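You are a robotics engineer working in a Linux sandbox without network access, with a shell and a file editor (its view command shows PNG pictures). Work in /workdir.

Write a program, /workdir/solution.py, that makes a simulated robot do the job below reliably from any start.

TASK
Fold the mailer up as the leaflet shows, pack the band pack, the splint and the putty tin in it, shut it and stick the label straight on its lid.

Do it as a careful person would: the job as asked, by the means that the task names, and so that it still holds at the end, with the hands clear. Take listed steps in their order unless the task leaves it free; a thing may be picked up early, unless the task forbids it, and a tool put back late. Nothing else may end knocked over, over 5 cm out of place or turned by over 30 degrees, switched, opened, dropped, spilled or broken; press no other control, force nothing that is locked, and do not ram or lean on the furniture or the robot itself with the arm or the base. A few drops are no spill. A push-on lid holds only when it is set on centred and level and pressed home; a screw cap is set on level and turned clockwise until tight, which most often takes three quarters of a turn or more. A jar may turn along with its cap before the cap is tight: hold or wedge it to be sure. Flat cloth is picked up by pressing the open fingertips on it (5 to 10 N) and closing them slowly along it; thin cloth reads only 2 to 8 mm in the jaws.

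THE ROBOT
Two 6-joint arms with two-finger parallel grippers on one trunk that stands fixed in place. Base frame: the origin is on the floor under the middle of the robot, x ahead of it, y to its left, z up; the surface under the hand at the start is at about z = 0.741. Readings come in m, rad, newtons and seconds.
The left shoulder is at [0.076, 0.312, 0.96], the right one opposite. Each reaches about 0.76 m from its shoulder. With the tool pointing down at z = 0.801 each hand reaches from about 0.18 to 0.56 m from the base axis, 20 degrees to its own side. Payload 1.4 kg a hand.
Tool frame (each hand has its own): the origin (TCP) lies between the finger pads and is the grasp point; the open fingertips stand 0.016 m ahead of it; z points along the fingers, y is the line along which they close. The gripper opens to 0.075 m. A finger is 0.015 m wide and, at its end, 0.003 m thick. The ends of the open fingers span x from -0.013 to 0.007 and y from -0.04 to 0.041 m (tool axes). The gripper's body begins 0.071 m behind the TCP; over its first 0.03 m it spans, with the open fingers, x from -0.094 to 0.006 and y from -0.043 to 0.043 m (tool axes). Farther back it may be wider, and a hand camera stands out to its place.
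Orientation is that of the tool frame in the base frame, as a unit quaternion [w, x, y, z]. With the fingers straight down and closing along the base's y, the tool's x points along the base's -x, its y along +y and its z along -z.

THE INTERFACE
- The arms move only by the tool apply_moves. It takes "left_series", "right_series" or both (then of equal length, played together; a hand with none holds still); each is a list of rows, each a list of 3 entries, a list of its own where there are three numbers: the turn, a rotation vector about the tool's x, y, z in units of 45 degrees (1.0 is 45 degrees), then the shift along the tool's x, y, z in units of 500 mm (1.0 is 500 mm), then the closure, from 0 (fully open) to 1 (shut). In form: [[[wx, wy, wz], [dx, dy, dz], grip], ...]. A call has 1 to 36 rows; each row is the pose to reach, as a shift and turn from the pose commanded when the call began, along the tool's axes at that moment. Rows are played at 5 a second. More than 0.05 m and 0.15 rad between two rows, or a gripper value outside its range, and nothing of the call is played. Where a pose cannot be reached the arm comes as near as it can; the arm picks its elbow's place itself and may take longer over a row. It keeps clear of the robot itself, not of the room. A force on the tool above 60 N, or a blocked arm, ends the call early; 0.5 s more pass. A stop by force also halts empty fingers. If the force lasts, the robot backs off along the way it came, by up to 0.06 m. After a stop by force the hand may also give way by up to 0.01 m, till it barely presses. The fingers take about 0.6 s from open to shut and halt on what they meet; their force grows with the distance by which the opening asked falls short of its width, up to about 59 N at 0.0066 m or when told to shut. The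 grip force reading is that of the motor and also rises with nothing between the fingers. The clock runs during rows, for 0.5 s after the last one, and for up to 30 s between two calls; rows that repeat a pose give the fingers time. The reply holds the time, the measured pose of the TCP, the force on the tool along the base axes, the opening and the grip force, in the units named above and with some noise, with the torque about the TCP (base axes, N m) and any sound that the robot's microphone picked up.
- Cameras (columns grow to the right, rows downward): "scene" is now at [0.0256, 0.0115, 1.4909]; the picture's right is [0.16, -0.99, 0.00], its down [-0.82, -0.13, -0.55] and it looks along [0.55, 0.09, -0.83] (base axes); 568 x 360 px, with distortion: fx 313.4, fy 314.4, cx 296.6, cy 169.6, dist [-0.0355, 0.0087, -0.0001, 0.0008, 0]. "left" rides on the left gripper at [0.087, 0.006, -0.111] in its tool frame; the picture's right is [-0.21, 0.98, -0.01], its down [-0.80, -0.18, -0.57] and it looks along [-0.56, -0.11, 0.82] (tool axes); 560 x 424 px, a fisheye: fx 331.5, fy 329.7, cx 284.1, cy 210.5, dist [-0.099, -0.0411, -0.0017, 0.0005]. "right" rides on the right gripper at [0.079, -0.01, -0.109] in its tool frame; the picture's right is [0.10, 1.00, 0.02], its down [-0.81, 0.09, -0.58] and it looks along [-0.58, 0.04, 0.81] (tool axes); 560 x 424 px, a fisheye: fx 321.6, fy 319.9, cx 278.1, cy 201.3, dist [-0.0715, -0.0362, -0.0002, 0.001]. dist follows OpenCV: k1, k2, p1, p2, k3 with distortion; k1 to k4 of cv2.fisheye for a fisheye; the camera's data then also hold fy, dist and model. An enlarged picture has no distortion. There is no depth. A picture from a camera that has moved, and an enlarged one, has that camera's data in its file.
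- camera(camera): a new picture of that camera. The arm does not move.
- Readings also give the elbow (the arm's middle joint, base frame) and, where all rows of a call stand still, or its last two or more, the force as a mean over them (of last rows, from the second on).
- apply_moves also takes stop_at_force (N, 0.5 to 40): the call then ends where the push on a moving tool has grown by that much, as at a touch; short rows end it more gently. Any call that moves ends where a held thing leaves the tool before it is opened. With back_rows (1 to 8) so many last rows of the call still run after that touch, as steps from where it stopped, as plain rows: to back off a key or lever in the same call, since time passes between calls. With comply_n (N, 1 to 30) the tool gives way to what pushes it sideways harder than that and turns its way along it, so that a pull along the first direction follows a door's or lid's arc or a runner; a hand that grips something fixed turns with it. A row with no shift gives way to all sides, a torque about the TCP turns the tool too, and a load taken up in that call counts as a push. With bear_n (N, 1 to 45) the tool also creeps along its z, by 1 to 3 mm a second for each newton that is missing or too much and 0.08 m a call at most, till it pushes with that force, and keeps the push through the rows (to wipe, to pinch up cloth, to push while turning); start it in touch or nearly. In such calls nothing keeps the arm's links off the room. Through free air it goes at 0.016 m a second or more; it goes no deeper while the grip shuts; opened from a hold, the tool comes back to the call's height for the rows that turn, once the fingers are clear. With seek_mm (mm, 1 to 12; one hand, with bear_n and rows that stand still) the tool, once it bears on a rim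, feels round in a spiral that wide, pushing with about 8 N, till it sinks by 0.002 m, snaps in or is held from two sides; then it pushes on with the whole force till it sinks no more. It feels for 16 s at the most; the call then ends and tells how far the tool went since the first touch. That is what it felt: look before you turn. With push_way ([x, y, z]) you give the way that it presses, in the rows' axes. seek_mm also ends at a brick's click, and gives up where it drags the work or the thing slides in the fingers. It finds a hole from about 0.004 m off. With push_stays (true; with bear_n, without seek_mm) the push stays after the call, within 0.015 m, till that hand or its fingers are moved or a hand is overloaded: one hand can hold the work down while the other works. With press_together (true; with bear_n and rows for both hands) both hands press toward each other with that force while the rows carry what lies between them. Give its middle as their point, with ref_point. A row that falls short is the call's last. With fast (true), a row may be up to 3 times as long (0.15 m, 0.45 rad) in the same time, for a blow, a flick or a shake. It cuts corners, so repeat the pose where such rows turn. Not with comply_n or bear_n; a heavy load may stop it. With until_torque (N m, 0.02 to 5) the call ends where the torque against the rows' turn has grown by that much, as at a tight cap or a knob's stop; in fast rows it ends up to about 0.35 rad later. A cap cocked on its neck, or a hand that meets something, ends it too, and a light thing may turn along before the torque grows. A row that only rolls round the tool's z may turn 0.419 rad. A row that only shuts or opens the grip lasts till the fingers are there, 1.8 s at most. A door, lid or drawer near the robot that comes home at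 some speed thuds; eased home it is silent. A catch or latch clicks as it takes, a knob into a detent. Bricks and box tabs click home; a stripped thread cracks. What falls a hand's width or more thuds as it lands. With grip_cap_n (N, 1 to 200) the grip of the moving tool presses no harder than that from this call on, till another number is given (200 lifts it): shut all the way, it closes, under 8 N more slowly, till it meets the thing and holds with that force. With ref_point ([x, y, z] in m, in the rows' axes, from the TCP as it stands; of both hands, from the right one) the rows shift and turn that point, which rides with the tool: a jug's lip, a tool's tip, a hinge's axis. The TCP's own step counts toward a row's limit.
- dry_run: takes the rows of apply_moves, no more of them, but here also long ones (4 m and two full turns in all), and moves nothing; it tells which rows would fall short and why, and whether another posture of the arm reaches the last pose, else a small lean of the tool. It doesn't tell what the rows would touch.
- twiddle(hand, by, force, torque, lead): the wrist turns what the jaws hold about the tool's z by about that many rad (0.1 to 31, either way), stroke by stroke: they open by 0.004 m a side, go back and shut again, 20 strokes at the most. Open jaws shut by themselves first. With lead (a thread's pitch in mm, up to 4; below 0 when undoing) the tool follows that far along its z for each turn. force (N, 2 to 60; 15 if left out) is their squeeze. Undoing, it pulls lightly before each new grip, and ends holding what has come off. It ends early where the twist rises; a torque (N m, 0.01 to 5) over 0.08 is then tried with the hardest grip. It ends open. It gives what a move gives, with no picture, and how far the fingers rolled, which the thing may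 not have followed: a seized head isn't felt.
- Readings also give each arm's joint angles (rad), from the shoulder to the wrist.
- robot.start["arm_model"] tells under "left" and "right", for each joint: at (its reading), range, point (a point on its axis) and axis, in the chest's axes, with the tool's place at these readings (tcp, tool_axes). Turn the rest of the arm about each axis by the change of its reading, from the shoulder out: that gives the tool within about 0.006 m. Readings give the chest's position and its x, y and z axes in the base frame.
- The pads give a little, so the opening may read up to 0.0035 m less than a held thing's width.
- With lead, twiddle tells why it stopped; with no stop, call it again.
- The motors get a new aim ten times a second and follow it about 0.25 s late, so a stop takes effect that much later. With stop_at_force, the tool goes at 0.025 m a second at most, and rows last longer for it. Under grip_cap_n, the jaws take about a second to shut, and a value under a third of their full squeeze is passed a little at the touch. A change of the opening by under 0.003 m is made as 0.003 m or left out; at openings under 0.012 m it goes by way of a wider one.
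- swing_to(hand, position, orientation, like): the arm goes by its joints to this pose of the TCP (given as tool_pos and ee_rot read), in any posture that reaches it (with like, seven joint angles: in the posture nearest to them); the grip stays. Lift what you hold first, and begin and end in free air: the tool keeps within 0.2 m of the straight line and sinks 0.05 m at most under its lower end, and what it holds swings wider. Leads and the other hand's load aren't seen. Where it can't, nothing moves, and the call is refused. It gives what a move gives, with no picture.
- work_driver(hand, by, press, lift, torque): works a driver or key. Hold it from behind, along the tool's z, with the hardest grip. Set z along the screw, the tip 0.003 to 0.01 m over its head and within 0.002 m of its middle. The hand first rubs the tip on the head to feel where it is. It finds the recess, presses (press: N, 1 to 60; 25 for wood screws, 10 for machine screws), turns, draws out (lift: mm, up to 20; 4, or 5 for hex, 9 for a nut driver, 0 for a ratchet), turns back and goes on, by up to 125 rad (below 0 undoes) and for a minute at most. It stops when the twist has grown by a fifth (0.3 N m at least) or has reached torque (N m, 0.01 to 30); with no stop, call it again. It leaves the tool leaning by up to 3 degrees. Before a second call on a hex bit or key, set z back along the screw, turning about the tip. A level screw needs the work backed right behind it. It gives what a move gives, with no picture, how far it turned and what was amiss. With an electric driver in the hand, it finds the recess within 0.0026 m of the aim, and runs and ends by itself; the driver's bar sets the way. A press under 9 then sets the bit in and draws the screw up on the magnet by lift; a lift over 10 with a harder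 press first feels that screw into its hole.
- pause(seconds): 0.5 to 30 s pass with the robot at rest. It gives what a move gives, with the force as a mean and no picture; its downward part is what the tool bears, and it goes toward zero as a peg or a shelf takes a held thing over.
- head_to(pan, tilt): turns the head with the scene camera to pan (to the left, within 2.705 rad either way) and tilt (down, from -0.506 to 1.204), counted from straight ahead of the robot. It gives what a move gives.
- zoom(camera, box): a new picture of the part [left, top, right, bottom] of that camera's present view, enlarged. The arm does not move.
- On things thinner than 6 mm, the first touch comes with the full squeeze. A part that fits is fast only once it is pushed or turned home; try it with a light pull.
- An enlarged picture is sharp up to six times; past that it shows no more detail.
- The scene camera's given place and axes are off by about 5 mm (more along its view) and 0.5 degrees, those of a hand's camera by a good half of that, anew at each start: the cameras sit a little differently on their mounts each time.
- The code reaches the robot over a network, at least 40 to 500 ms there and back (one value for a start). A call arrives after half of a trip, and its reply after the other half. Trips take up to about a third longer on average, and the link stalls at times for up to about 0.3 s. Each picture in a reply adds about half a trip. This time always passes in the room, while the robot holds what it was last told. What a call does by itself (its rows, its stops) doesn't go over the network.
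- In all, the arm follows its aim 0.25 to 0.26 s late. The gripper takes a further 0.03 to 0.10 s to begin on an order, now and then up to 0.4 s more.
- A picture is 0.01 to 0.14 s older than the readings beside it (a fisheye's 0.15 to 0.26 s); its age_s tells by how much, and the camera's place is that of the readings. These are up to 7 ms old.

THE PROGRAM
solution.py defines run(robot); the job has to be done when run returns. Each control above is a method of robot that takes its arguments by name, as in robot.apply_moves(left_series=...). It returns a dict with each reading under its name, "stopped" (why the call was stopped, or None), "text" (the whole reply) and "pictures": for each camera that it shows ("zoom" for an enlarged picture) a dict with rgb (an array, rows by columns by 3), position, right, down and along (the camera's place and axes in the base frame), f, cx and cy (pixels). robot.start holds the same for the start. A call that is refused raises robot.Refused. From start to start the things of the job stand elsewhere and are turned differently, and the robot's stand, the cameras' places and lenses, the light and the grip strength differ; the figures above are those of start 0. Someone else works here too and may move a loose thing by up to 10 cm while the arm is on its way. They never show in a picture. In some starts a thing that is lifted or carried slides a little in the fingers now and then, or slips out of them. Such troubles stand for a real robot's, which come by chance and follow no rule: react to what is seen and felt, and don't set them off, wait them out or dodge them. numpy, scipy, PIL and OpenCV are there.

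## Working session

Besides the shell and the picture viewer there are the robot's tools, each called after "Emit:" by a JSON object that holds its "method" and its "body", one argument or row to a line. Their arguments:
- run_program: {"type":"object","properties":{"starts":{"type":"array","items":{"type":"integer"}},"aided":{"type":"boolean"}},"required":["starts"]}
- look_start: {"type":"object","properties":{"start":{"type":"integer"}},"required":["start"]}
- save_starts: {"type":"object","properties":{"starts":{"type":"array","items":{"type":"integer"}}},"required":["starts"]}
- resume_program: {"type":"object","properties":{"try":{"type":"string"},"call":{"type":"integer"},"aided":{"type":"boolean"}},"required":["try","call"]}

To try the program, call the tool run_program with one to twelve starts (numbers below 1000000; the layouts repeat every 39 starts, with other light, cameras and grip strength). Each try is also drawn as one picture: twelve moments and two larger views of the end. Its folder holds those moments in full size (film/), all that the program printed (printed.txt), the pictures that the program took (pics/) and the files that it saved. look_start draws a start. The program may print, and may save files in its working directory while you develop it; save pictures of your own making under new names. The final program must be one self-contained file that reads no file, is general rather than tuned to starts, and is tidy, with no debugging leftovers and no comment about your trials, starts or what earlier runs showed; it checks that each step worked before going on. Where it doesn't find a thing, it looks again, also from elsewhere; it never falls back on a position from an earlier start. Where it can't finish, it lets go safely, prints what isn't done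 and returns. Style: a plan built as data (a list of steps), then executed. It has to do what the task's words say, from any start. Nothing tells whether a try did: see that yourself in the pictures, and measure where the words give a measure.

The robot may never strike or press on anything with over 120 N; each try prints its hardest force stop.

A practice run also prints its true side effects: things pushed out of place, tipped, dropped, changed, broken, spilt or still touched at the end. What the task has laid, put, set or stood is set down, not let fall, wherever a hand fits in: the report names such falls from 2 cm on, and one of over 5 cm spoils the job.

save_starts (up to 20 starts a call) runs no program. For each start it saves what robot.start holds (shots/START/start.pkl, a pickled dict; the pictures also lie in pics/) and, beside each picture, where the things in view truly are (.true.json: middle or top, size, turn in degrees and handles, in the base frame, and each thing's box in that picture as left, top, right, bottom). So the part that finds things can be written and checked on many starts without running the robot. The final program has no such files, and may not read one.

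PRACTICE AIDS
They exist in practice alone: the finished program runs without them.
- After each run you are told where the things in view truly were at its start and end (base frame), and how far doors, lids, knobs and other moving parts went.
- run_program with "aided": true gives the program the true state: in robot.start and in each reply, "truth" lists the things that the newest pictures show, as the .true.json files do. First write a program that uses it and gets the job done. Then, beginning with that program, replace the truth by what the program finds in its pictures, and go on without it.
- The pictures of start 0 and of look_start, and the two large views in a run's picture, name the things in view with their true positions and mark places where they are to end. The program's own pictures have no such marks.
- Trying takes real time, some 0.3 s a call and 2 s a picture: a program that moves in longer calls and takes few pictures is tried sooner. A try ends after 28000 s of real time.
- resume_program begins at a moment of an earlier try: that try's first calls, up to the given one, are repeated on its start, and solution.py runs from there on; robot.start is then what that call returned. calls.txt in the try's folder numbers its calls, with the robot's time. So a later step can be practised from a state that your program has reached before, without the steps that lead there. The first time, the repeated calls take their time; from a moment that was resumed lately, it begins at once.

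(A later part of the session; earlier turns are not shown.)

```bash
cd /workdir && cat src/work.py src/fold.py exp/dev.py exp/e12.py
```

```text
# ---------------------------------------------------------------- working on the mailer

PARKED = {hand: pose(axes(-EZ, -EX), (0.27, -0.45 * SIDE[hand], 1.0)) for hand in HANDS}


def box_points(T, size, step=0.02):
    """Points on the sides and top of a box that stands on the origin of T."""
    grid = np.stack(np.meshgrid(*[np.linspace(-0.5, 0.5, 2 + int(s / step)) for s in size]), -1).reshape(-1, 3)
    grid = grid[(np.abs(grid).max(1) == 0.5) & (grid[:, 2] > -0.5)]
    return apply(T, (grid + [0, 0, 0.5]) * size)


class Bench:
    """The robot together with what is known of the things on the table."""

    def __init__(self, rig):
        self.rig, self.arms = rig, rig.arms
        self.mailer = None
        self.angles = {}
        self.things = {}
        self.extra = 0.0
        self.random = np.random.default_rng(0)

    def room(self, hand, angles=None, without=(), other=None):
        """The room for a hand, with the other arm where it is, or at the given poses."""
        points = [apply(self.mailer, raised_points({**self.angles, **(angles or {})}, without))]
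        points += [cloud for name, cloud in self.things.items() if name not in without]
        arm = self.arms[OTHER[hand]]
        balls = whole_arm(arm.hand, arm.at, arm.closure) if other is None else whole_arm(arm.hand, other, 1.0)
        return Room(hand, self.mailer[2, 3], np.vstack(points), balls)

    def plan(self, hand, stops, other=None):
        """Poses for a stroke, with the other arm at the given poses or else out of the way."""
        other = PARKED[OTHER[hand]] if other is None else other
        rooms = (self.room(hand, stop.angles, stop.without, other) for stop in stops)
        return plan_stroke(self.mailer, stops, rooms)[0]

    def travel(self, hand, goal, closure=1.0):
        """Takes a hand through free air to a pose."""
        arm = self.arms[hand]
        joints = self.room(hand).route(arm.aim, goal, min(closure, arm.closure), self.random)
        if not self.rig.follow(hand, joints, closure):
            raise Trouble(f"the {hand} hand was stopped on its way")

    def pushed(self, hand, stops, poses):
        return [(pushing(hand, T, self.mailer[:3, :3] @ stop.force), stop.closure) for stop, T in zip(stops, poses)]

    def stroke(self, hand, stops, poses, spin=0.5):
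        self.extra = 0.0
        return self.rig.move({hand: self.pushed(hand, stops, poses)}, [stop.speed for stop in stops], spin)

    def short_of(self, hand, goal):
        return apply(goal, TIP) - apply(self.arms[hand].at, TIP)

    def led_stroke(self, hand, stops, poses, most=5, repeats=0):
        """A stroke stop by stop, pushing harder or softer (by so many newtons at most) as the fingertips lag."""
        for stop, T in list(zip(stops, poses)) + [(stops[-1], poses[-1])] * repeats:
            force = self.mailer[:3, :3] @ stop.force
            self.rig.move({hand: [(pushing(hand, T, force + self.extra * unit(force)), stop.closure)]}, stop.speed)
            self.extra = np.clip(self.extra + 160 * self.short_of(hand, T) @ unit(force), -np.linalg.norm(force), most)

    def tip(self, hand):
        """Where the fingertips are in the mailer's frame, in mm."""
        return apply(inverse(self.mailer) @ self.arms[hand].at, TIP) / MM

    def hold(self, hand, spot, stops=(), poses=None, force=(0, 0, -20), like=None):
        """Pins the mailer down at a spot with shut fingertips, clear of the other hand's coming stroke."""
        room = self.room(hand, other=poses)
        room.points = np.vstack([room.points] + [apply(self.mailer, raised_points({**self.angles, **stop.angles}))
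                                                 for stop in stops])
        room.points = room.points[np.unique((room.points / 0.01).round(), axis=0, return_index=True)[1]]
        stop = touch((*spot, 3), EZ, like or near(2, (-0.3 * SIDE[hand], 0.2, -1), 60), force=force)
        T = plan_stroke(self.mailer, [stop], [room])[0][0]
        self.travel(hand, pose(None, 0.02 * EZ) @ T)
        force = self.mailer[:3, :3] @ force
        force *= min(1, 0.175 / gap(T, pushing(hand, T, force))[0])
        for share in (1, 0.8, 0.6):
            pressed = pushing(hand, T, force * share)
            if self.rig.move({hand: [T, pushing(hand, T, -5 * EZ), pressed]}, [0.07, 0.1, 0.17]):
                return
        raise Trouble(f"the {hand} hand cannot hold the mailer down")

    def let_go(self, hand, rise=0.04):
        T = self.arms[hand].at
        self.rig.move({hand: [T, pose(None, rise * EZ) @ T]}, 0.2)


def on_panel(name, x, y, angles, off=0, **more):
    """A stop with the fingertips on a panel's outside, at a place of the flat blank (mm), or so far off it."""
    place = folded(angles)[name]
    return touch(apply(place, np.array([x, y, -off]) * MM) / MM, -place[:3, 2], angles=angles, **more)


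FINGER_EDGES = np.array([(x, side * (2.5 + 0.37 * back), 16 - back) for back in range(0, 50, 4)
                         for x in (7, -9 - 1.27 * back) for side in (-1, 1)]) * MM


def behind(name, x, y, angles, like, off=0, **more):
    """A stop with shut fingers laid on a panel's outside, their tips over a place of the flat blank (mm)."""
    place, outline = folded(angles)[name], PANELS[name][3]
    costs = like(TURNS)
    turns = place[:3, :3].T @ TURNS[np.isfinite(costs)]
    flat = pose(turns, np.array([x, y, 0]) * MM - turns @ TIP)
    points = apply(flat, FINGER_EDGES)
    over = np.all((points[..., :2] > outline.min(0)[:2]) & (points[..., :2] < outline.max(0)[:2]), -1)
    depth = np.where(over, points[..., 2], 0).max(1)
    flat[:, 2, 3] -= depth + off * MM
    return Stop(place @ flat, costs[np.isfinite(costs)] + ((points[..., 2].max(1) + depth) / 0.03) ** 2, angles, **more)


def astride(name, x, y, angles, bends, ways, **more):
    """A stop with a finger on each face of a panel and the tips at a place of the flat blank (mm).

    bends: what the panel's own crease may be; ways: where the tool may point, in degrees from the blank's x.
    """
    ways = np.asarray(ways, float) * DEG
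    turns = np.array([axes(z, s * np.cross(EZ, z)) for s in (1, -1) for z in rot(np.outer(ways, EZ)) @ EX])
    flat = pose(turns, np.array([x, y, 1.5]) * MM - turns @ TIP)
    poses = np.vstack([folded({**angles, name: bend})[name] @ flat for bend in bends])
    costs = np.repeat(((np.array(bends) - np.mean(bends)) / 40) ** 2, len(flat))
    return Stop(poses, costs, angles, grasps=np.tile(np.concatenate([ways, ways + 10]), len(bends)),
                **{"without": (name,), **more})


# ---------------------------------------------------------------- folding

FLAPS = tuple(PANELS)[1:]
SCOOP = closure_for(36)
FORK = closure_for(4.5)


def prising(hinge, out, radius, top=50):
    """Stops that raise a flat flap: a finger lands beside its edge, pushes on it and takes it up by friction."""
    hinge, crease = np.array([*hinge, 0.0]), np.cross(out, EZ)
    upright = rot(-crease * 17 * DEG)

    def lower_corner_leads(turns):
        """Otherwise the fingertip's edge is a ramp that rides over the card."""
        edge = turns[:, :, 0] * np.sign(turns[:, 2:, 0])
        return np.where((edge[:, 2] > 0.06) & (edge @ out > 0.12), 0, np.inf)

    like = both(near(1, upright @ out, 22, True), near(2, -upright @ EZ, 40), lower_corner_leads,
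                lambda turns: np.where(turns[:, 2, 1] * (turns[:, :, 1] @ out) < -0.17, 0, np.inf))

    def stop(angle, reach, push=0.0, up=0.0, height=0.0, speed=0.08):
        return touch(hinge + rot(crease * angle * DEG) @ out * reach + EZ * height, EZ, like, out, closure=SCOOP,
                     force=up * EZ - push * rot(crease * 0.6 * angle * DEG) @ out, without=FLAPS, speed=speed)

    radius += 2
    beside = radius + 6.5
    return ([stop(0, beside, height=18), stop(0, beside), stop(0, beside, 0, -3), stop(0, beside, 0, -1.5),
             stop(0, radius - 3, 1.5, -1.5), stop(0, radius - 1, 8.5, -2.5), stop(0, radius - 1, 8.5, 0, speed=0.02)]
            + [stop(a, radius, 8.5, min(1.5, a / 5), speed=0.008 + a / 2500) for a in np.linspace(0, top, 6)[1:]]
            + [stop(top - 10, radius + 2), stop(top - 20, radius + 14)])


def scooping(hinge, out, radius, top=45):
    """Stops that slip the lower finger under a flap that stands a little off the table, and raise the flap."""
    hinge, crease = np.array([*hinge, 0.0]), np.cross(out, EZ)
    upright = rot(-crease * 50 * DEG)
    like = both(near(1, upright @ out, 14, True), near(2, -upright @ EZ, 35))
    return [touch(hinge + rot(crease * angle * DEG) @ out * reach + 2 * EZ, EZ, like, out, closure=SCOOP,
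                  without=FLAPS, speed=0.05)
            for angle, reach in ((20, radius + 16), (0, radius + 10), (0, radius - 14), (top / 2, radius - 20))]


def wall_push(wall, angle, radius):
    """About the force that holds the front or back wall at an angle, at a distance (mm) from its crease."""
    return folded({wall: angle})[wall][:3, 2] * (80 + 1.2 * angle) / radius


def shovel_turns(way, spread=(-20, -10, 0, 10, 20), slopes=(27, 33)):
    """Orientations in which the lower finger is a flat wedge that points along a level way."""
    return np.array([axes(heading * math.cos(slope * DEG) - EZ * math.sin(slope * DEG), side * np.cross(heading, EZ))
                     for heading in rot(np.outer(spread, EZ) * DEG) @ unit(way) for slope in slopes for side in (1, -1)])


def back_turning(hand, over):
    """Stops that slide the lower of the open fingers under a wing, up to its crease, and turn lid and wall over."""
    s = SIDE[hand]
    more = dict(closure=0, without=("lid", f"{hand} wing"))
    flat = shovel_turns((-s, 0.2, 0))
    stops = [touch((s * x, 192, z), EZ, near(2, (-s, 0, 0), 50), -EZ, flat, force=-s * push * EX, speed=0.05, **more)
             for x, z, push in ((162, 22, 0), (158, 1, 0), (120, 1, 0), (101, 1, 1.5))]
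    for angle in (10, 22, 36, 52, 70, 88, 102, 114, 126, 138, over):
        angles = {"back": angle, "lid": 5 + angle / 20}
        place = folded(angles)["lid"]
        across = rot(EX * min(angle, 100) * DEG) @ EZ
        like = both(near(2, (-s, 0.1, -0.4), 36), near(1, across, 50, True))
        stops.append(touch(apply(place, np.array([s * 98, 192, 0]) * MM) / MM, -place[:3, 2], like, -across,
                           angles=angles, force=wall_push("back", angle, 125), **more))
    return stops

# ---- development helpers
import time
np.set_printoptions(formatter={'float':lambda v:'%.0f'%v},linewidth=200)
_LOG=open('log.txt','w')
def log(*a):
    print(*a,file=_LOG);_LOG.flush()
TRUE_NAMES={'front wall':'front','back wall':'back','lid':'lid','tuck flap':'tuck'};SHORT={'front':'F','back':'B','lid':'lid','tuck':'tuck'}
for _s in HANDS:
    for _n,_m,_k in (('front ear','front ear','fe'),('back ear','back ear','be'),('outer wall','outer','o'),('wall top','top','t'),('inner wall','inner','i'),('lid wing','wing','w')):
        TRUE_NAMES[f'{_s} {_n}']=f'{_s} {_m}';SHORT[f'{_s} {_m}']=_s[0].upper()+_k
TRUTH={};TRUE_ANGLES={}
def take_truth(r):
    for t in r.get('truth',[]):
        TRUTH[t['name']]=t
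        if 'now' in t and t['name'][7:] in TRUE_NAMES: TRUE_ANGLES[TRUE_NAMES[t['name'][7:]]]=t['now']
KNOWN=('stops so far','stopped in','time_s','left_','right_','chest','head pan','left joints','right joints')
_note=Rig.note
def _noted(self,r):
    take_truth(r);e=' ; '.join(l for l in r['text'].split('\n') if l and not l.startswith(KNOWN))
    if e or r['stopped']: log('   >>',f"[{r['time_s']:.0f}s]",r['stopped'] or '',e[:260])
    return _note(self,r)
Rig.note=_noted
def tstr(r):
    if 'mailer' not in TRUTH: return ''
    t=TRUTH['mailer'];fresh={TRUE_NAMES.get(u['name'][7:]) for u in r.get('truth',[])}
    return f"M{[int(round(v*1000)) for v in t['centre']]} {t['yaw']:.0f} t{t['tilt']} | "+' '.join(sorted(f"{SHORT[n]}{'=' if n in fresh else '~'}{a:.0f}" for n,a in TRUE_ANGLES.items() if abs(a)>2.5))
def true_mailer():
    m=TRUTH['mailer'];z=m['centre'][2]-0.0015
    P,Q=[np.zeros(2)],[m['centre'][:2]];F=folded(TRUE_ANGLES)
    return level(*m['centre'][:2],(m['centre'][2]+sum(m['foot_top_z']))/3-0.0015,m['yaw']*DEG)
def sync(b):
    b.mailer=true_mailer();b.angles=dict(TRUE_ANGLES)
    for n in ('band pack','splint','putty tin'):
        if n in TRUTH: t=TRUTH[n];b.things[n]=box_points(level(*t['centre'][:2],t['foot_top_z'][0],t['yaw']*DEG),t['size'])
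    if 'label' in TRUTH and 'feeder' not in b.things:
        t=TRUTH['label'];b.things['feeder']=box_points(level(*t['centre'][:2],b.mailer[2,3],t['yaw']*DEG)@pose(None,[0,0.025,0]),(0.12,0.145,0.078))
def state(b,tag,*hands):
    rig=b.rig;s=f"[{rig.reply['time_s']:.0f}s] {tag}: ";Mi=inverse(b.mailer)
    for h in hands:
        a=rig.arms[h];A=Mi@a.at;C=Mi@a.aim
        s+=f"{h[0]} tip{apply(A,TIP)*1000} F{Mi[:3,:3]@a.force} o{a.opening*1000:.0f} "
    log(s,tstr(rig.reply))
def show(b,poses):
    Mi=inverse(b.mailer)
    log('   plan',' '.join('z%s x%s'%tuple(''.join('%+d'%round(v*9) for v in (Mi@T)[:3,k]) for k in (2,0))+';' for T in poses))
def stored_bench(robot,st=None):
    take_truth(robot.start)
    if st is None:
        c=TRUTH['mailer']['centre'];st=min({0:(.407,-.007),12:(.45,.119),25:(.447,.078)}.items(),key=lambda kv:math.hypot(kv[1][0]-c[0],kv[1][1]-c[1]))[0]
    if 'left' not in robot.start['pictures'] or 'scene' not in robot.start['pictures']:
        r=robot.pause(seconds=0.5)
        for h in ('left','right','scene'): p=robot.camera(camera=h);take_truth(p);r['pictures'].update(p['pictures'])
        robot.start=r
    rig=Rig(robot)
    for h in HANDS:
        e,m=STORED[f'{st} {h}'];rig.arms[h].errors=np.array(e);rig.arms[h].mount=np.array(m)
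        u,_,v=np.linalg.svd(rig.arms[h].mount[:3,:3]);rig.arms[h].mount[:3,:3]=u@v
    rig.sc=View(robot.start['pictures']['scene'])
    b=Bench(rig);sync(b);return b
def shot(b,p=(0,0,30),w=110):
    rig=b.rig;u=rig.sc.project(apply(b.mailer,np.array(p)*MM));u=np.clip(u,[w+1,w*.63+1],[567-w,359-w*.63])
    r=rig.robot.zoom(camera='scene',box=[int(u[0]-w),int(u[1]-w*.63),int(u[0]+w),int(u[1]+w*.63)]);take_truth(r);return r
FAKE=False
def parts(b,h,ts,P,cuts,tag,shots=(),at=(0,0,30),w=100):
    cuts=[1]+[c for c in cuts if c<len(ts)]+[len(ts)]
    for a,c in zip(cuts,cuts[1:]):
        b.stroke(h,ts[a:c],P[a:c]);state(b,f'{tag} {c} want{apply(inverse(b.mailer)@P[c-1],TIP)*1000}',h)
        if c in shots or (c==len(ts) and -1 in shots): log('      ',tstr(shot(b,at,w)))

_move=Rig.move
TRACE=[]
def _moved(self,paths,*a,**k):
    r=_move(self,paths,*a,**k)
    if TRACE: TRACE[0]()
    return r
Rig.move=_moved
def led(b,h,ts,P,tag,shots=(),at=(0,0,30),w=100,every=2,**k):
    n=[0]
    def f():
        i=min(n[0],len(P)-1);n[0]+=1
        if n[0] in shots: r=shot(b,at,w);b.rig.reply['truth']=r.get('truth',[])
        if n[0] in shots or n[0]%every==0: state(b,f'{tag} {n[0]} want{apply(inverse(b.mailer)@P[i],TIP)*1000}',h)
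    TRACE.append(f);b.led_stroke(h,ts,P,**k);TRACE.clear()

_hold=Bench.hold
def _held(self,h,*a,**k):
    _hold(self,h,*a,**k);A=self.arms[h]
    state(self,f"held gap{gap(A.told,A.read)[0]*1000:.0f} dq{(solve_arm(h,A.told)[0]-solve_arm(h,A.read)[0])*100} z{(inverse(self.mailer)@A.at)[:3,2]*9}",h)
Bench.hold=_held
def run(robot):
    b=stored_bench(robot);rig=b.rig;h='left';s=-1;t=1
    ts=prising((s*92.2,190),s*EX,53.5,46);P=b.plan(h,ts);show(b,P[:1])
    b.hold('right',(45,175),ts,P,force=(-4,0,-22))
    b.travel(h,P[0],SCOOP);parts(b,h,ts,P,(12,),'prise');b.let_go('right');shot(b)
    sync(b)
    ts=back_turning(h,150);P=b.plan(h,ts);show(b,P[3:])
    b.hold('right',(5,-10),ts[:12],P[:12],force=(-1,1,-26),like=near(2,(-1,.6,-.8),25))
    b.travel(h,P[0],0);parts(b,h,ts[:4],P[:4],(),'entry')
    led(b,h,ts[4:12],P[4:12],'lift',(8,),(-30,50,60),100,most=2)
    b.let_go('right',0.02);b.angles.update(ts[11].angles);b.travel('right',b.mailer@pose(None,[.2,-.05,.02])@inverse(b.mailer)@b.arms['right'].aim);state(b,'free',h)
    led(b,h,ts[12:],P[12:],'over',(1,3,5),(-30,20,60),100,most=3,repeats=2)
    rig.wait(30);state(b,'dwell',h)
    parts(b,h,ts[:7:-1],P[:7:-1],(),'back')
    rig.move({h:[b.arms[h].at@pose(None,[0,0,-0.08])]});state(b,'out',h);log(tstr(shot(b)))
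```

Emit:
{"method": "run_program", "body": {
  "starts": [12],
  "aided": true
}}

```text
start 12: the program ran to its end; ended at 93 s after 34 calls; force stops 0; side effects: none; picture: runs/034_start12/film.png
truly, at the start (base frame, m): mailer middle [0.45, 0.119, 0.736], turned -84.0 degrees; band pack middle [0.473, -0.23, 0.743], turned -16.0 degrees; mailer inside top [0.454, 0.119, 0.737], turned -84.0 degrees; splint middle [0.573, 0.466, 0.744], turned 74.0 degrees; putty tin middle [0.482, 0.424, 0.743], turned 27.0 degrees; label middle [0.66, -0.149, 0.809], turned -109.0 degrees; mailer right front ear middle [0.372, -0.017, 0.736], turned to -0.0 degrees (shut 90.0, open 0.0); mailer right wall top middle [0.468, -0.05, 0.736], turned to 0.0 degrees (shut 90.0, open 0.0); mailer right inner wall middle [0.472, -0.084, 0.736], turned to 0.0 degrees (shut 90.0, open 0.0); mailer right outer wall middle [0.464, -0.015, 0.736], turned to 0.0 degrees (shut 90.0, open 0.0); mailer front wall middle [0.358, 0.109, 0.736], turned to 0.0 degrees (shut 90.0, open 0.0); mailer right back ear middle [0.555, 0.002, 0.736], turned to 0.0 degrees (shut 90.0, open 0.0); mailer back wall middle [0.543, 0.129, 0.736], turned to -0.0 degrees (shut 90.0, open 0.0); mailer left front ear middle [0.346, 0.236, 0.736], turned to -0.0 degrees (shut 90.0, open 0.0); mailer left inner wall middle [0.429, 0.322, 0.736], turned to 0.0 degrees (shut 90.0, open 0.0); mailer right lid wing middle [0.647, 0.024, 0.736], turned to 0.0 degrees (shut 90.0, open 0.0)
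truly, at the end (base frame, m): mailer middle [0.377, 0.051, 0.736], turned -52.0 degrees; band pack middle [0.473, -0.23, 0.743], turned -16.0 degrees; mailer inside top [0.38, 0.053, 0.737], turned -52.0 degrees; splint middle [0.573, 0.466, 0.744], turned 74.0 degrees; putty tin middle [0.482, 0.424, 0.743], turned 27.0 degrees; label middle [0.66, -0.149, 0.809], turned -109.0 degrees; mailer right front ear middle [0.384, -0.106, 0.736], turned to 0.1 degrees (shut 90.0, open 0.0); mailer right outer wall middle [0.461, -0.055, 0.736], turned to 0.0 degrees (shut 90.0, open 0.0); mailer right wall top middle [0.482, -0.083, 0.736], turned to 0.0 degrees (shut 90.0, open 0.0); mailer right inner wall middle [0.503, -0.11, 0.736], turned to 0.0 degrees (shut 90.0, open 0.0); mailer front wall middle [0.304, -0.006, 0.736], turned to -0.0 degrees (shut 90.0, open 0.0); mailer tuck flap middle [0.529, 0.17, 0.9], turned to 0.0 degrees (shut 90.0, open 0.0); mailer right back ear middle [0.519, 0.0, 0.759], turned to 0.0 degrees (shut 90.0, open 0.0); mailer left lid wing middle [0.412, 0.224, 0.836], turned to 16.1 degrees (shut 90.0, open 0.0); mailer lid middle [0.486, 0.136, 0.832], turned to 0.1 degrees (shut 90.0, open 0.0); mailer back wall middle [0.441, 0.101, 0.76], turned to 51.3 degrees (shut 90.0, open 0.0)
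truly, parts that move: mailer right front ear turns from 90 (shut) to 0 (open) degrees: -0 at the start, -0 to 0.1 on the way, 0.1 at the end; mailer right wall top turns from 90 (shut) to 0 (open) degrees: 0 at the start, 0 to 0 on the way, 0 at the end; mailer right inner wall turns from 90 (shut) to 0 (open) degrees: 0 at the start, 0 to 0 on the way, 0 at the end; mailer right outer wall turns from 90 (shut) to 0 (open) degrees: 0 at the start, 0 to 0.1 on the way, 0 at the end; mailer front wall turns from 90 (shut) to 0 (open) degrees: 0 at the start, 0 to 0 on the way, -0 at the end; mailer right back ear turns from 90 (shut) to 0 (open) degrees: 0 at the start, 0 to 0 on the way, 0 at the end; mailer back wall turns from 90 (shut) to 0 (open) degrees: -0 at the start, -0 to 113.9 on the way, 51.3 at the end; mailer left front ear turns from 90 (shut) to 0 (open) degrees: -0 at the start, -0 to -0 on the way, 0 at the end
```

```bash
cd /workdir && W=200 sh l.sh 3 0.7 | grep -v plan
```

```text
[9s] held gap168 dq[2 12 8 23 -5 4] z[-4 4 -7]: r tip[42 166 -5] F[3 2 15] o0  M[450, 119, 736] -84 t0 | 
[19s] prise 12 want[-113 193 51]: l tip[-75 182 52] F[1 -0 1] o36  M[450, 119, 736] -84 t0 | Lw=14
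[21s] prise 14 want[-137 193 41]: l tip[-137 193 43] F[1 -3 1] o36  M[450, 119, 736] -84 t0 | Lw=14
[28s] held gap163 dq[-0 13 7 27 -12 5] z[-3 5 -7]: r tip[7 -21 -6] F[1 -1 20] o0  M[449, 119, 736] -84 t0 | Lw=14
[33s] entry 4 want[-83 203 35]: l tip[-91 206 36] F[-3 0 1] o75  M[449, 119, 736] -84 t0 | Lw=27
[36s] lift 2 want[-80 166 85]: l tip[-83 164 82] F[1 -4 -2] o75  M[449, 119, 736] -84 t0 | B=17 Lw=29 lid=8
[39s] lift 4 want[-82 107 125]: l tip[-86 106 121] F[0 -1 -2] o75  M[449, 119, 736] -84 t0 | B=46 Lw=29 lid=9
[42s] lift 6 want[-94 23 141]: l tip[-99 18 137] F[-4 7 -2] o75  M[449, 119, 736] -84 t0 | B=88 Lw=27 lid=7
[45s] lift 8 want[-98 -36 118]: l tip[-103 -35 112] F[-2 5 -1] o75  M[449, 119, 736] -84 t0 | B=114 Lw=25 lid=6
[50s] free: l tip[-102 -39 114] F[-1 2 -0] o75  M[436, 111, 736] -79 t0 | B~113 Lw=20 lid=5
[51s] over 1 want[-98 -59 104]: l tip[-101 -60 101] F[-0 2 2] o75  M[422, 102, 736] -73 t0 | B~113 Lw=21 lid~5
[52s] over 2 want[-98 -78 85]: l tip[-100 -79 83] F[1 0 1] o75  M[382, 67, 736] -58 t0 | B~113 Lw=17
[54s] over 3 want[-98 -94 62]: l tip[-99 -99 56] F[0 0 2] o75  M[373, 50, 736] -50 t0 | B~113 Lw=16
[55s] over 4 want[-98 -94 62]: l tip[-99 -92 61] F[-1 2 -3] o75  M[373, 50, 736] -50 t0 | B~113 Lw=16
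[56s] over 5 want[-98 -94 62]: l tip[-99 -92 60] F[-1 0 0] o75  M[373, 50, 736] -50 t0 | B~113 Lw=16
[87s] dwell: l tip[-99 -92 60] F[-1 1 -0] o75  M[373, 50, 736] -50 t0 | B~113 Lw=16
[91s] back 7 want[-90 68 143]: l tip[-88 61 146] F[2 -5 -1] o75  M[377, 50, 736] -52 t0 | B~113 Lw=16
[93s] out: l tip[-173 122 159] F[2 -3 0] o75  M[377, 51, 736] -52 t0 | B=51 Lw=16
M[377, 51, 736] -52 t0 | B=51 Lw=16
```

View /workdir/tmp/m.jpg

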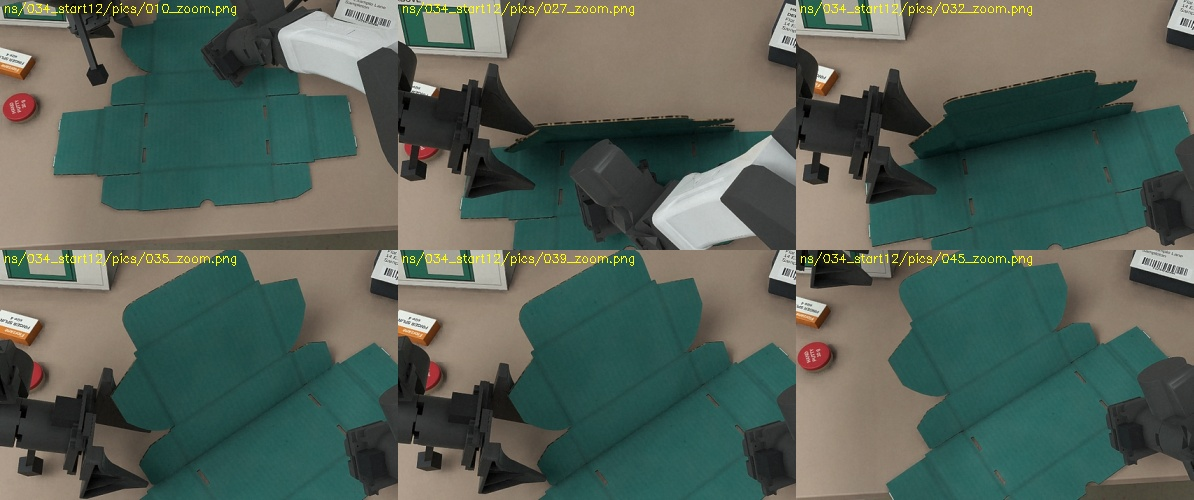

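```bash
cd /workdir && cat > exp/e15.py <<'EOF'
def run(robot):
    b=stored_bench(robot);rig=b.rig;h='left';s=-1;t=1
    ts=prising((s*92.2,190),s*EX,53.5,46);P=b.plan(h,ts);show(b,P[:1])
    b.hold('right',(45,175),ts,P,force=(-4,0,-22))
    b.travel(h,P[0],SCOOP);parts(b,h,ts,P,(12,),'prise');b.let_go('right');shot(b)
    sync(b)
    ts=back_turning(h,150);P=b.plan(h,ts);show(b,P[3:])
    b.hold('right',(45,-28),ts[:13],P[:13],force=(-1,1,-26),like=near(2,(-1,.6,-.8),35))
    b.travel(h,P[0],0);parts(b,h,ts[:4],P[:4],(),'entry')
    led(b,h,ts[4:13],P[4:13],'lift',(9,),(-30,50,60),100,most=2,every=9)
    for n in (0.1,0.3,1,2,4):
        for _ in range(int(np.ceil(n))): rig.wait(30*min(n,1))
        log(n,tstr(shot(b)))
        parts(b,h,ts[12:6:-1],P[12:6:-1],(),'back');log('   rest',tstr(shot(b)))
        parts(b,h,ts[7:13],P[7:13],(),'again')
    parts(b,h,ts[12:6:-1],P[12:6:-1],(),'back');log('   rest',tstr(shot(b)))
    for n in range(3): rig.wait(30);log('   later',tstr(shot(b)))
EOF
sh f.sh e15
```

```text
   plan z+2+5-7 x+3-8-4;
   plan z+6+4-5 x+5-8+0; z+7+4-4 x+4-8-2; z+8+2-4 x+0-8-4; z+8+2-4 x-1-7-6; z+8+2-4 x-2-5-7; z+8+0-4 x-3-4-7; z+8+0-4 x-4-2-8; z+8+0-4 x-4+0-8; z+8+0-4 x-4+0-8; z+8+0-4 x-4+0-8; z+8+0-4 x-4+0-8; z+8+0-4 x-4+0-8;
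 cpu 0.414137601852417
```

Emit:
{"method": "run_program", "body": {
  "starts": [12],
  "aided": true
}}

```text
start 12: the program ran to its end; ended at 415 s after 58 calls; force stops 0; side effects: kit box is still touched; picture: runs/035_start12/film.png
truly, at the start (base frame, m): mailer middle [0.45, 0.119, 0.736], turned -84.0 degrees; band pack middle [0.473, -0.23, 0.743], turned -16.0 degrees; mailer inside top [0.454, 0.119, 0.737], turned -84.0 degrees; splint middle [0.573, 0.466, 0.744], turned 74.0 degrees; putty tin middle [0.482, 0.424, 0.743], turned 27.0 degrees; label middle [0.66, -0.149, 0.809], turned -109.0 degrees; mailer right front ear middle [0.372, -0.017, 0.736], turned to -0.0 degrees (shut 90.0, open 0.0); mailer right wall top middle [0.468, -0.05, 0.736], turned to 0.0 degrees (shut 90.0, open 0.0); mailer right inner wall middle [0.472, -0.084, 0.736], turned to 0.0 degrees (shut 90.0, open 0.0); mailer right outer wall middle [0.464, -0.015, 0.736], turned to 0.0 degrees (shut 90.0, open 0.0); mailer front wall middle [0.358, 0.109, 0.736], turned to 0.0 degrees (shut 90.0, open 0.0); mailer right back ear middle [0.555, 0.002, 0.736], turned to 0.0 degrees (shut 90.0, open 0.0); mailer back wall middle [0.543, 0.129, 0.736], turned to -0.0 degrees (shut 90.0, open 0.0); mailer left front ear middle [0.346, 0.236, 0.736], turned to -0.0 degrees (shut 90.0, open 0.0); mailer left inner wall middle [0.429, 0.322, 0.736], turned to 0.0 degrees (shut 90.0, open 0.0); mailer right lid wing middle [0.647, 0.024, 0.736], turned to 0.0 degrees (shut 90.0, open 0.0)
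truly, at the end (base frame, m): mailer middle [0.45, 0.118, 0.736], turned -84.0 degrees; band pack middle [0.473, -0.23, 0.743], turned -16.0 degrees; mailer inside top [0.454, 0.119, 0.737], turned -84.0 degrees; splint middle [0.573, 0.466, 0.744], turned 74.0 degrees; putty tin middle [0.482, 0.424, 0.743], turned 27.0 degrees; label middle [0.66, -0.149, 0.809], turned -109.0 degrees; mailer left lid wing middle [0.525, 0.241, 0.857], turned to 15.4 degrees (shut 90.0, open 0.0); mailer front wall middle [0.357, 0.109, 0.736], turned to 0.0 degrees (shut 90.0, open 0.0); mailer right front ear middle [0.371, -0.018, 0.736], turned to 0.0 degrees (shut 90.0, open 0.0); mailer right outer wall middle [0.463, -0.016, 0.736], turned to 0.0 degrees (shut 90.0, open 0.0); mailer lid middle [0.542, 0.128, 0.854], turned to 1.2 degrees (shut 90.0, open 0.0); mailer left back ear middle [0.506, 0.252, 0.765], turned to 0.0 degrees (shut 90.0, open 0.0); mailer tuck flap middle [0.564, 0.13, 0.94], turned to 0.0 degrees (shut 90.0, open 0.0); mailer right wall top middle [0.467, -0.051, 0.736], turned to -0.0 degrees (shut 90.0, open 0.0); mailer back wall middle [0.519, 0.126, 0.766], turned to 74.6 degrees (shut 90.0, open 0.0); mailer right back ear middle [0.532, -0.001, 0.765], turned to 0.0 degrees (shut 90.0, open 0.0)
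truly, parts that move: mailer right front ear turns from 90 (shut) to 0 (open) degrees: -0 at the start, -0 to -0 on the way, 0 at the end; mailer right wall top turns from 90 (shut) to 0 (open) degrees: 0 at the start, 0 to 0 on the way, -0 at the end; mailer right inner wall turns from 90 (shut) to 0 (open) degrees: 0 at the start, 0 to 0 on the way, -0 at the end; mailer right outer wall turns from 90 (shut) to 0 (open) degrees: 0 at the start, 0 to 0 on the way, 0 at the end; mailer front wall turns from 90 (shut) to 0 (open) degrees: 0 at the start, 0 to 0 on the way, 0 at the end; mailer right back ear turns from 90 (shut) to 0 (open) degrees: 0 at the start, 0 to 0 on the way, 0 at the end; mailer back wall turns from 90 (shut) to 0 (open) degrees: -0 at the start, -0 to 131.3 on the way, 74.6 at the end; mailer left front ear turns from 90 (shut) to 0 (open) degrees: -0 at the start, -0 to -0 on the way, -0 at the end
```

```bash
cd /workdir && W=200 sh l.sh 3 0.7 | grep -v plan
```

```text
[9s] held gap169 dq[2 12 9 22 -5 4] z[-4 4 -7]: r tip[42 166 -5] F[2 2 15] o0  M[450, 119, 736] -84 t0 | 
[19s] prise 12 want[-113 193 51]: l tip[-64 177 51] F[1 -6 1] o36  M[450, 119, 736] -84 t0 | Lw=13
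[21s] prise 14 want[-137 193 41]: l tip[-137 194 45] F[1 -2 1] o36  M[450, 119, 736] -84 t0 | Lw=13
[28s] held gap163 dq[0 12 6 33 -11 6] z[-4 6 -6]: r tip[48 -37 -7] F[2 -4 21] o0  M[449, 118, 736] -84 t0 | Lw=13
[34s] entry 4 want[-83 203 35]: l tip[-87 206 36] F[-4 3 1] o75  M[450, 118, 736] -84 t0 | Lw=29
[47s] lift 9 want[-98 -59 104]: l tip[-104 -57 98] F[-0 2 1] o75  M[450, 118, 736] -84 t0 | B=127 Lw=21 lid=6
0.1 M[450, 118, 736] -84 t0 | B=127 Lw=21 lid=6
[55s] back 6 want[-82 107 125]: l tip[-79 105 126] F[-1 -0 -1] o75  M[450, 118, 736] -84 t0 | B=68 Lw=15
   rest M[450, 118, 736] -84 t0 | B=68 Lw=15
[59s] again 6 want[-98 -59 104]: l tip[-101 -61 100] F[-0 4 -0] o75  M[450, 118, 736] -84 t0 | B=131 Lw=15 lid=3
0.3 M[450, 118, 736] -84 t0 | B=131 Lw=15 lid=3
[73s] back 6 want[-82 107 125]: l tip[-79 104 127] F[-2 5 -2] o75  M[450, 118, 736] -84 t0 | B=74 Lw=15
   rest M[450, 118, 736] -84 t0 | B=74 Lw=15
[77s] again 6 want[-98 -59 104]: l tip[-100 -61 100] F[-1 2 -1] o75  M[450, 118, 736] -84 t0 | B=131 Lw=15 lid=3
1 M[450, 118, 736] -84 t0 | B=131 Lw=15 lid=3
[112s] back 6 want[-82 107 125]: l tip[-79 102 127] F[-0 -3 1] o75  M[450, 118, 736] -84 t0 | B=74 Lw=15
   rest M[450, 118, 736] -84 t0 | B=74 Lw=15
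[116s] again 6 want[-98 -59 104]: l tip[-101 -61 100] F[1 2 -1] o75  M[450, 118, 736] -84 t0 | B=131 Lw=15 lid=3
2 M[450, 118, 736] -84 t0 | B=131 Lw=15 lid=3
[182s] back 6 want[-82 107 125]: l tip[-80 103 128] F[-0 1 0] o75  M[450, 118, 736] -84 t0 | B=75 Lw=15
   rest M[450, 118, 736] -84 t0 | B=75 Lw=15
[186s] again 6 want[-98 -59 104]: l tip[-100 -61 100] F[-1 2 -0] o75  M[450, 118, 736] -84 t0 | B=131 Lw=15 lid=3
4 M[450, 118, 736] -84 t0 | B=131 Lw=15 lid=3
[313s] back 6 want[-82 107 125]: l tip[-80 103 127] F[-0 1 -1] o75  M[450, 118, 736] -84 t0 | B=75 Lw=15
   rest M[450, 118, 736] -84 t0 | B=75 Lw=15
[317s] again 6 want[-98 -59 104]: l tip[-99 -59 100] F[-1 2 -1] o75  M[450, 118, 736] -84 t0 | B=131 Lw=15 lid=3
[321s] back 6 want[-82 107 125]: l tip[-78 104 127] F[-1 1 2] o75  M[450, 118, 736] -84 t0 | B=75 Lw=15
   rest M[450, 118, 736] -84 t0 | B=75 Lw=15
   later M[450, 118, 736] -84 t0 | B=75 Lw=15
   later M[450, 118, 736] -84 t0 | B=75 Lw=15
   later M[450, 118, 736] -84 t0 | B=75 Lw=15
```

```bash
cd /workdir && python3 - <<'EOF'
import re
s=open('src/fold.py').read()
a=s.index('def scooping');b=s.index('def shovel_turns')
s=s[:a]+'''def wall_push(wall, angle, radius):
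    """About the force that holds the front or back wall at an angle, at a distance (mm) from its crease.

    Far over, it points nearly straight down, so that the table's friction keeps the mailer in place.
    """
    normal = folded({wall: angle})[wall][:3, 2]
    way = unit([0, 0.3 * np.sign(normal[1]), -1]) if angle > 120 else normal
    return way * (80 + 1.2 * angle) / radius / (way @ normal)


def front_turning(x, over):
    """Stops that slip a finger under the front wall, which stands a little off the table, and turn it over."""
    upright = rot(EX * 42 * DEG)
    like = both(near(1, upright @ EY, 16, True), near(2, -upright @ EZ, 45))
    more = dict(closure=SCOOP, without=("front",), speed=0.05)
    stops = [touch((x, y, z), EZ, like, -EY, **more) for y, z in ((-142, 28), (-136, 2), (-112, 2))]
    for angle in (40, 60, 80, 100, 114, 126, 138, over):
        place = folded({"front": angle})["front"]
        upright = rot(EX * (46 - angle / 5) * DEG)
        like = both(near(1, upright @ EY, 25, True), near(2, -upright @ EZ, 45))
        stops.append(touch(apply(place, np.array([x, -108, 0]) * MM) / MM, -place[:3, 2], like, -EY,
                           angles={"front": angle}, force=wall_push("front", angle, 46), **more))
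    return stops


'''+s[b:]
open('src/fold.py','w').write(s)
EOF
cat > exp/e16.py <<'EOF'
def away(b,h,d):
    b.travel(h,b.mailer@pose(None,d)@inverse(b.mailer)@b.arms[h].aim)
def run(robot):
    b=stored_bench(robot);rig=b.rig;h='left';s=-1;t=1
    ts=prising((s*92.2,190),s*EX,53.5,46);P=b.plan(h,ts);show(b,P[:1])
    b.hold('right',(45,175),ts,P,force=(-4,0,-22))
    b.travel(h,P[0],SCOOP);parts(b,h,ts,P,(12,),'prise');b.let_go('right');shot(b)
    sync(b)
    ts=back_turning(h,150);P=b.plan(h,ts);show(b,P[3:])
    b.hold('right',(45,-28),ts[:13],P[:13],force=(-1,1,-26),like=near(2,(-1,.6,-.8),35))
    b.travel(h,P[0],0);parts(b,h,ts[:4],P[:4],(),'entry')
    led(b,h,ts[4:13],P[4:13],'lift',(9,),(-30,50,60),100,most=2,every=9)
    b.let_go('right',0.01);b.angles.update(ts[12].angles);away(b,'right',[.2,-.05,.03]);state(b,'free',h)
    led(b,h,ts[13:],P[13:],'over',(2,4),(-30,20,60),100,most=3,repeats=2)
    rig.wait(9);state(b,'dwell',h)
    for q in ts: q.force=np.array(q.force)*np.clip((q.angles.get('back',0)-88)/60,0,1)
    parts(b,h,ts[:7:-1],P[:7:-1],(),'back')
    rig.move({h:[b.arms[h].at@pose(None,[0,0,-0.08])]});state(b,'out',h);log(tstr(shot(b)))
    sync(b)
    if FAKE: b.angles['back']=88
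    ts=prising((-40,-61.5),-EY,63,46);P=b.plan(h,ts);show(b,P[:1])
    t2=front_turning(-40,150);P2=b.plan(h,t2);show(b,P2)
    b.hold('right',(30,15),ts+t2[:9],np.vstack([P,P2[:9]]),force=(0,-4,-22))
    b.travel(h,P[0],SCOOP);parts(b,h,ts,P,(12,),'prise');log(tstr(shot(b)))
    b.angles.update(TRUE_ANGLES);ts,P=t2,P2
    b.travel(h,P[0],SCOOP);parts(b,h,ts[:3],P[:3],(),'entry')
    led(b,h,ts[3:9],P[3:9],'lift',(3,6),(-30,-50,60),100,most=3)
    b.let_go('right',0.02);state(b,'free',h)
    led(b,h,ts[9:],P[9:],'over',(2,4),(-30,-20,60),100,most=5,repeats=2)
    rig.wait(9);state(b,'dwell',h)
    for q in ts: q.force=np.array(q.force)*np.clip((q.angles.get('front',0)-88)/60,0,1)
    parts(b,h,ts[:3:-1],P[:3:-1],(),'back')
    rig.move({h:[b.arms[h].at@pose(None,[0,0,-0.06])]});state(b,'out',h);log(tstr(shot(b)))
EOF
sh f.sh e16
```

```text
   plan z+2+5-7 x+3-8-4;
   plan z+6+4-5 x+5-8+0; z+7+4-4 x+4-8-2; z+8+2-4 x+0-8-4; z+8+2-4 x-1-7-6; z+8+2-4 x-2-5-7; z+8+0-4 x-3-4-7; z+8+0-4 x-4-2-8; z+8+0-4 x-4+0-8; z+8+0-4 x-4+0-8; z+8+0-4 x-4+0-8; z+8+0-4 x-4+0-8; z+8+0-4 x-4+0-8;
   plan z-2+3-8 x-9-3+1;
   plan z-2+6-6 x-9-1+2; z+0+6-6 x-9+0+0; z+0+6-6 x-9+0+0; z+0+5-7 x-9+0+0; z+0+5-7 x-9+0+0; z+0+5-7 x-9+0+0; z+0+4-8 x-9+0+0; z+0+4-8 x-9+0+0; z+0+4-8 x-9+0+0; z+0+4-8 x-9+0+0; z+0+4-8 x-9+0+0;
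 cpu 0.4215083122253418
  File "/workdir/tools/fake.py", line 29, in <module>
  File "/workdir/solution.py", line 1011, in run
  File "/workdir/solution.py", line 986, in _held
  File "/workdir/solution.py", line 768, in hold
    T = plan_stroke(self.mailer, [stop], [room])[0][0]
  File "/workdir/solution.py", line 540, in plan_stroke
    raise Trouble(f"the {room.hand} hand has {lack} at stop {len(trail)} of its stroke")
solution.Trouble: the right hand has no room at stop 0 of its stroke
```

```bash
cd /workdir && python3 - <<'EOF'
s=open('src/work.py').read()
s=s.replace('''    def hold(self, hand, spot, stops=(), poses=None, force=(0, 0, -20), like=None):
        """Pins the mailer down at a spot with shut fingertips, clear of the other hand's coming stroke."""''','''    def hold(self, hand, spots, stops=(), poses=None, force=(0, 0, -20), like=None):
        """Pins the mailer down with shut fingertips at one of the spots, clear of the other hand's coming stroke."""''')
s=s.replace('''        stop = touch((*spot, 3), EZ, like or near(2, (-0.3 * SIDE[hand], 0.2, -1), 60), force=force)
''','''        like = like or near(2, (-0.3 * SIDE[hand], 0.2, -1), 60)
        stop = either([touch((*spot, 3), EZ, like, force=force) for spot in spots])
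''')
open('src/work.py','w').write(s)
s=open('src/motion.py').read()
s=s.replace('''def near(axis, way, degrees, either=False):''','''def either(stops, dislike=1.0):
    """One stop with the poses of several; the earlier ones are liked better."""
    return replace(stops[0], poses=np.vstack([stop.poses for stop in stops]),
                   costs=np.concatenate([stop.costs + dislike * k for k, stop in enumerate(stops)]))


def near(axis, way, degrees, both_ways=False):''').replace("if either else cosine","if both_ways else cosine")
open('src/motion.py','w').write(s)
s=open('src/core.py').read()
s=s.replace("from dataclasses import dataclass, field","from dataclasses import dataclass, field, replace")
open('src/core.py','w').write(s)
s=open('src/fold.py').read()
s=s.replace("near(1, upright @ EY, 16, True), near(2, -upright @ EZ, 45))","near(1, upright @ EY, 16, True), near(2, upright @ (-0.4 * np.sign(x), 0, -1), 45))")
s=s.replace("near(1, upright @ EY, 25, True), near(2, -upright @ EZ, 45))","near(1, upright @ EY, 25, True), near(2, upright @ (-0.6 * np.sign(x), 0, -1), 35))")
open('src/fold.py','w').write(s)
s=open('exp/e16.py').read()
s=s.replace("(45,175),ts","[(45,175)],ts").replace("(45,-28),ts","[(45,-28)],ts").replace("(30,15),ts","[(20,15),(40,15),(60,15),(75,15)],ts").replace("(-40,-61.5)","(-24,-61.5)").replace("front_turning(-40","front_turning(-30")
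open('exp/e16.py','w').write(s)
EOF
sh f.sh e16; grep held tmp/log.txt log.txt 2>/dev/null | cut -c1-150; cat tools/fake.py
```

```text
   plan z+2+5-7 x+3-8-4;
   plan z+6+4-5 x+5-8+0; z+7+4-4 x+4-8-2; z+8+2-4 x+0-8-4; z+8+2-4 x-1-7-6; z+8+2-4 x-2-5-7; z+8+0-4 x-3-4-7; z+8+0-4 x-4-2-8; z+8+0-4 x-4+0-8; z+8+0-4 x-4+0-8; z+8+0-4 x-4+0-8; z+8+0-4 x-4+0-8; z+8+0-4 x-4+0-8;
   plan z-2+3-8 x-9-3+1;
   plan z+3+6-6 x-8+1-3; z+3+6-6 x-8+1-3; z+3+6-6 x-8+1-3; z+3+6-6 x-8+1-3; z+4+4-6 x-8+1-4; z+4+4-6 x-8+1-4; z+4+4-7 x-8+1-4; z+4+4-7 x-8+1-4; z+4+4-7 x-8+1-4; z+5+2-7 x-8+1-5; z+5+2-7 x-8+1-5;
 cpu 1.138267993927002
tmp/log.txt:[8s] held gap5 dq[-0 -1 0 -1 1 -0] z[-3 1 -8]: r tip[84 56 -138] F[0 -1 0] o0  M[450, 119, 736] -84 t0 | 
tmp/log.txt:[24s] held gap5 dq[-0 -1 -0 -1 1 -0] z[-1 3 -8]: r tip[134 -136 -124] F[0 -1 0] o0  M[450, 119, 736] -84 t0 | 
tmp/log.txt:[66s] held gap7 dq[-0 -1 -1 -0 -1 -0] z[-5 -3 -7]: r tip[150 -115 -105] F[0 -1 0] o0  M[450, 119, 736] -84 t0 | 
"""kinematic stand-in for the robot: catches code errors and planning failures offline"""
import sys,pickle,os,time,numpy as np
os.chdir('/workdir/tmp');sys.path.insert(0,'/workdir')
import solution as S
class Fake:
    class Refused(Exception): pass
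    def __init__(s,st):
        s.start=pickle.load(open(f'../shots/{st}/start.pkl','rb'));import json
        T={}
        for c in ['scene','right','left']:
            for t in json.load(open(f'../shots/{st}/pics/000_{c}.true.json'))['things']: T[t['name']]=t
        s.start['truth']=list(T.values());s.T={h:S.read_pose(s.start,h) for h in S.HANDS};s.t=0;s.g={h:0 for h in S.HANDS}
    def reply(s):
        r=dict(s.start);r.update(text='',stopped=None,time_s=s.t,truth=[])
        for h in S.HANDS: r[h+'_tool_pos']=s.T[h][:3,3].tolist();r[h+'_ee_rot']=S.quaternion(s.T[h]);r[h+'_opening']=0.075*(1-s.g[h])
        return r
    def apply_moves(s,**k):
        for h in S.HANDS:
            if h+'_series' in k:
                A=s.T[h];rows=k[h+'_series'];assert len(rows)<=36
                for w,d,g in rows:
                    B=A@S.pose(S.rot(np.array(w)*45*S.DEG),np.array(d)*0.5);a,b=S.gap(s.T[h],B);assert a<=0.05 and b<=0.15,(a,b);s.T[h]=B;s.g[h]=g
        s.t+=len(rows)*0.2+0.5;return s.reply()
    def pause(s,seconds): s.t+=seconds;return s.reply()
    def zoom(s,**k): return s.reply()
    def camera(s,**k): return s.reply()
S.FAKE=True
t=time.time()
try: S.run(Fake(int(sys.argv[1])))
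finally: print(open('log.txt').read()[-int(os.environ.get('N',3000)):],'cpu',time.time()-t)
```

Emit:
{"method": "run_program", "body": {
  "starts": [12],
  "aided": true
}}

```text
start 12: the program ran to its end; ended at 125 s after 60 calls; force stops 0; side effects: the hand isn't clear of kit box; picture: runs/036_start12/film.png
truly, at the start (base frame, m): mailer middle [0.45, 0.119, 0.736], turned -84.0 degrees; band pack middle [0.473, -0.23, 0.743], turned -16.0 degrees; mailer inside top [0.454, 0.119, 0.737], turned -84.0 degrees; splint middle [0.573, 0.466, 0.744], turned 74.0 degrees; putty tin middle [0.482, 0.424, 0.743], turned 27.0 degrees; label middle [0.66, -0.149, 0.809], turned -109.0 degrees; mailer right front ear middle [0.372, -0.017, 0.736], turned to -0.0 degrees (shut 90.0, open 0.0); mailer right wall top middle [0.468, -0.05, 0.736], turned to 0.0 degrees (shut 90.0, open 0.0); mailer right inner wall middle [0.472, -0.084, 0.736], turned to 0.0 degrees (shut 90.0, open 0.0); mailer right outer wall middle [0.464, -0.015, 0.736], turned to 0.0 degrees (shut 90.0, open 0.0); mailer front wall middle [0.358, 0.109, 0.736], turned to 0.0 degrees (shut 90.0, open 0.0); mailer right back ear middle [0.555, 0.002, 0.736], turned to 0.0 degrees (shut 90.0, open 0.0); mailer back wall middle [0.543, 0.129, 0.736], turned to -0.0 degrees (shut 90.0, open 0.0); mailer left front ear middle [0.346, 0.236, 0.736], turned to -0.0 degrees (shut 90.0, open 0.0); mailer left inner wall middle [0.429, 0.322, 0.736], turned to 0.0 degrees (shut 90.0, open 0.0); mailer right lid wing middle [0.647, 0.024, 0.736], turned to 0.0 degrees (shut 90.0, open 0.0)
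truly, at the end (base frame, m): mailer middle [0.43, 0.103, 0.736], turned -77.0 degrees; band pack middle [0.473, -0.23, 0.743], turned -16.0 degrees; mailer inside top [0.433, 0.104, 0.737], turned -77.0 degrees; splint middle [0.573, 0.466, 0.744], turned 74.0 degrees; putty tin middle [0.482, 0.424, 0.743], turned 27.0 degrees; label middle [0.66, -0.149, 0.809], turned -109.0 degrees; mailer right outer wall middle [0.46, -0.029, 0.736], turned to 0.0 degrees (shut 90.0, open 0.0); mailer right back ear middle [0.529, -0.005, 0.764], turned to -1.2 degrees (shut 90.0, open 0.0); mailer right wall top middle [0.468, -0.063, 0.736], turned to 0.0 degrees (shut 90.0, open 0.0); mailer back wall middle [0.5, 0.119, 0.765], turned to 69.6 degrees (shut 90.0, open 0.0); mailer right front ear middle [0.369, -0.042, 0.736], turned to 0.0 degrees (shut 90.0, open 0.0); mailer front wall middle [0.339, 0.082, 0.736], turned to 0.0 degrees (shut 90.0, open 0.0); mailer left front ear middle [0.312, 0.206, 0.736], turned to 0.0 degrees (shut 90.0, open 0.0); mailer right inner wall middle [0.476, -0.096, 0.736], turned to -0.0 degrees (shut 90.0, open 0.0); mailer right lid wing middle [0.557, 0.014, 0.852], turned to 0.0 degrees (shut 90.0, open 0.0); mailer lid middle [0.531, 0.126, 0.851], turned to 0.3 degrees (shut 90.0, open 0.0)
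truly, parts that move: mailer right front ear turns from 90 (shut) to 0 (open) degrees: -0 at the start, -0 to -0 on the way, 0 at the end; mailer right wall top turns from 90 (shut) to 0 (open) degrees: 0 at the start, 0 to 0 on the way, 0 at the end; mailer right inner wall turns from 90 (shut) to 0 (open) degrees: 0 at the start, 0 to 0 on the way, -0 at the end; mailer right outer wall turns from 90 (shut) to 0 (open) degrees: 0 at the start, 0 to 0 on the way, 0 at the end; mailer front wall turns from 90 (shut) to 0 (open) degrees: 0 at the start, 0 to 0 on the way, 0 at the end; mailer right back ear turns from 90 (shut) to 0 (open) degrees: 0 at the start, -1.2 to 0 on the way, -1.2 at the end; mailer back wall turns from 90 (shut) to 0 (open) degrees: -0 at the start, -0 to 126.9 on the way, 69.6 at the end; mailer left front ear turns from 90 (shut) to 0 (open) degrees: -0 at the start, -0 to -0 on the way, 0 at the end
```

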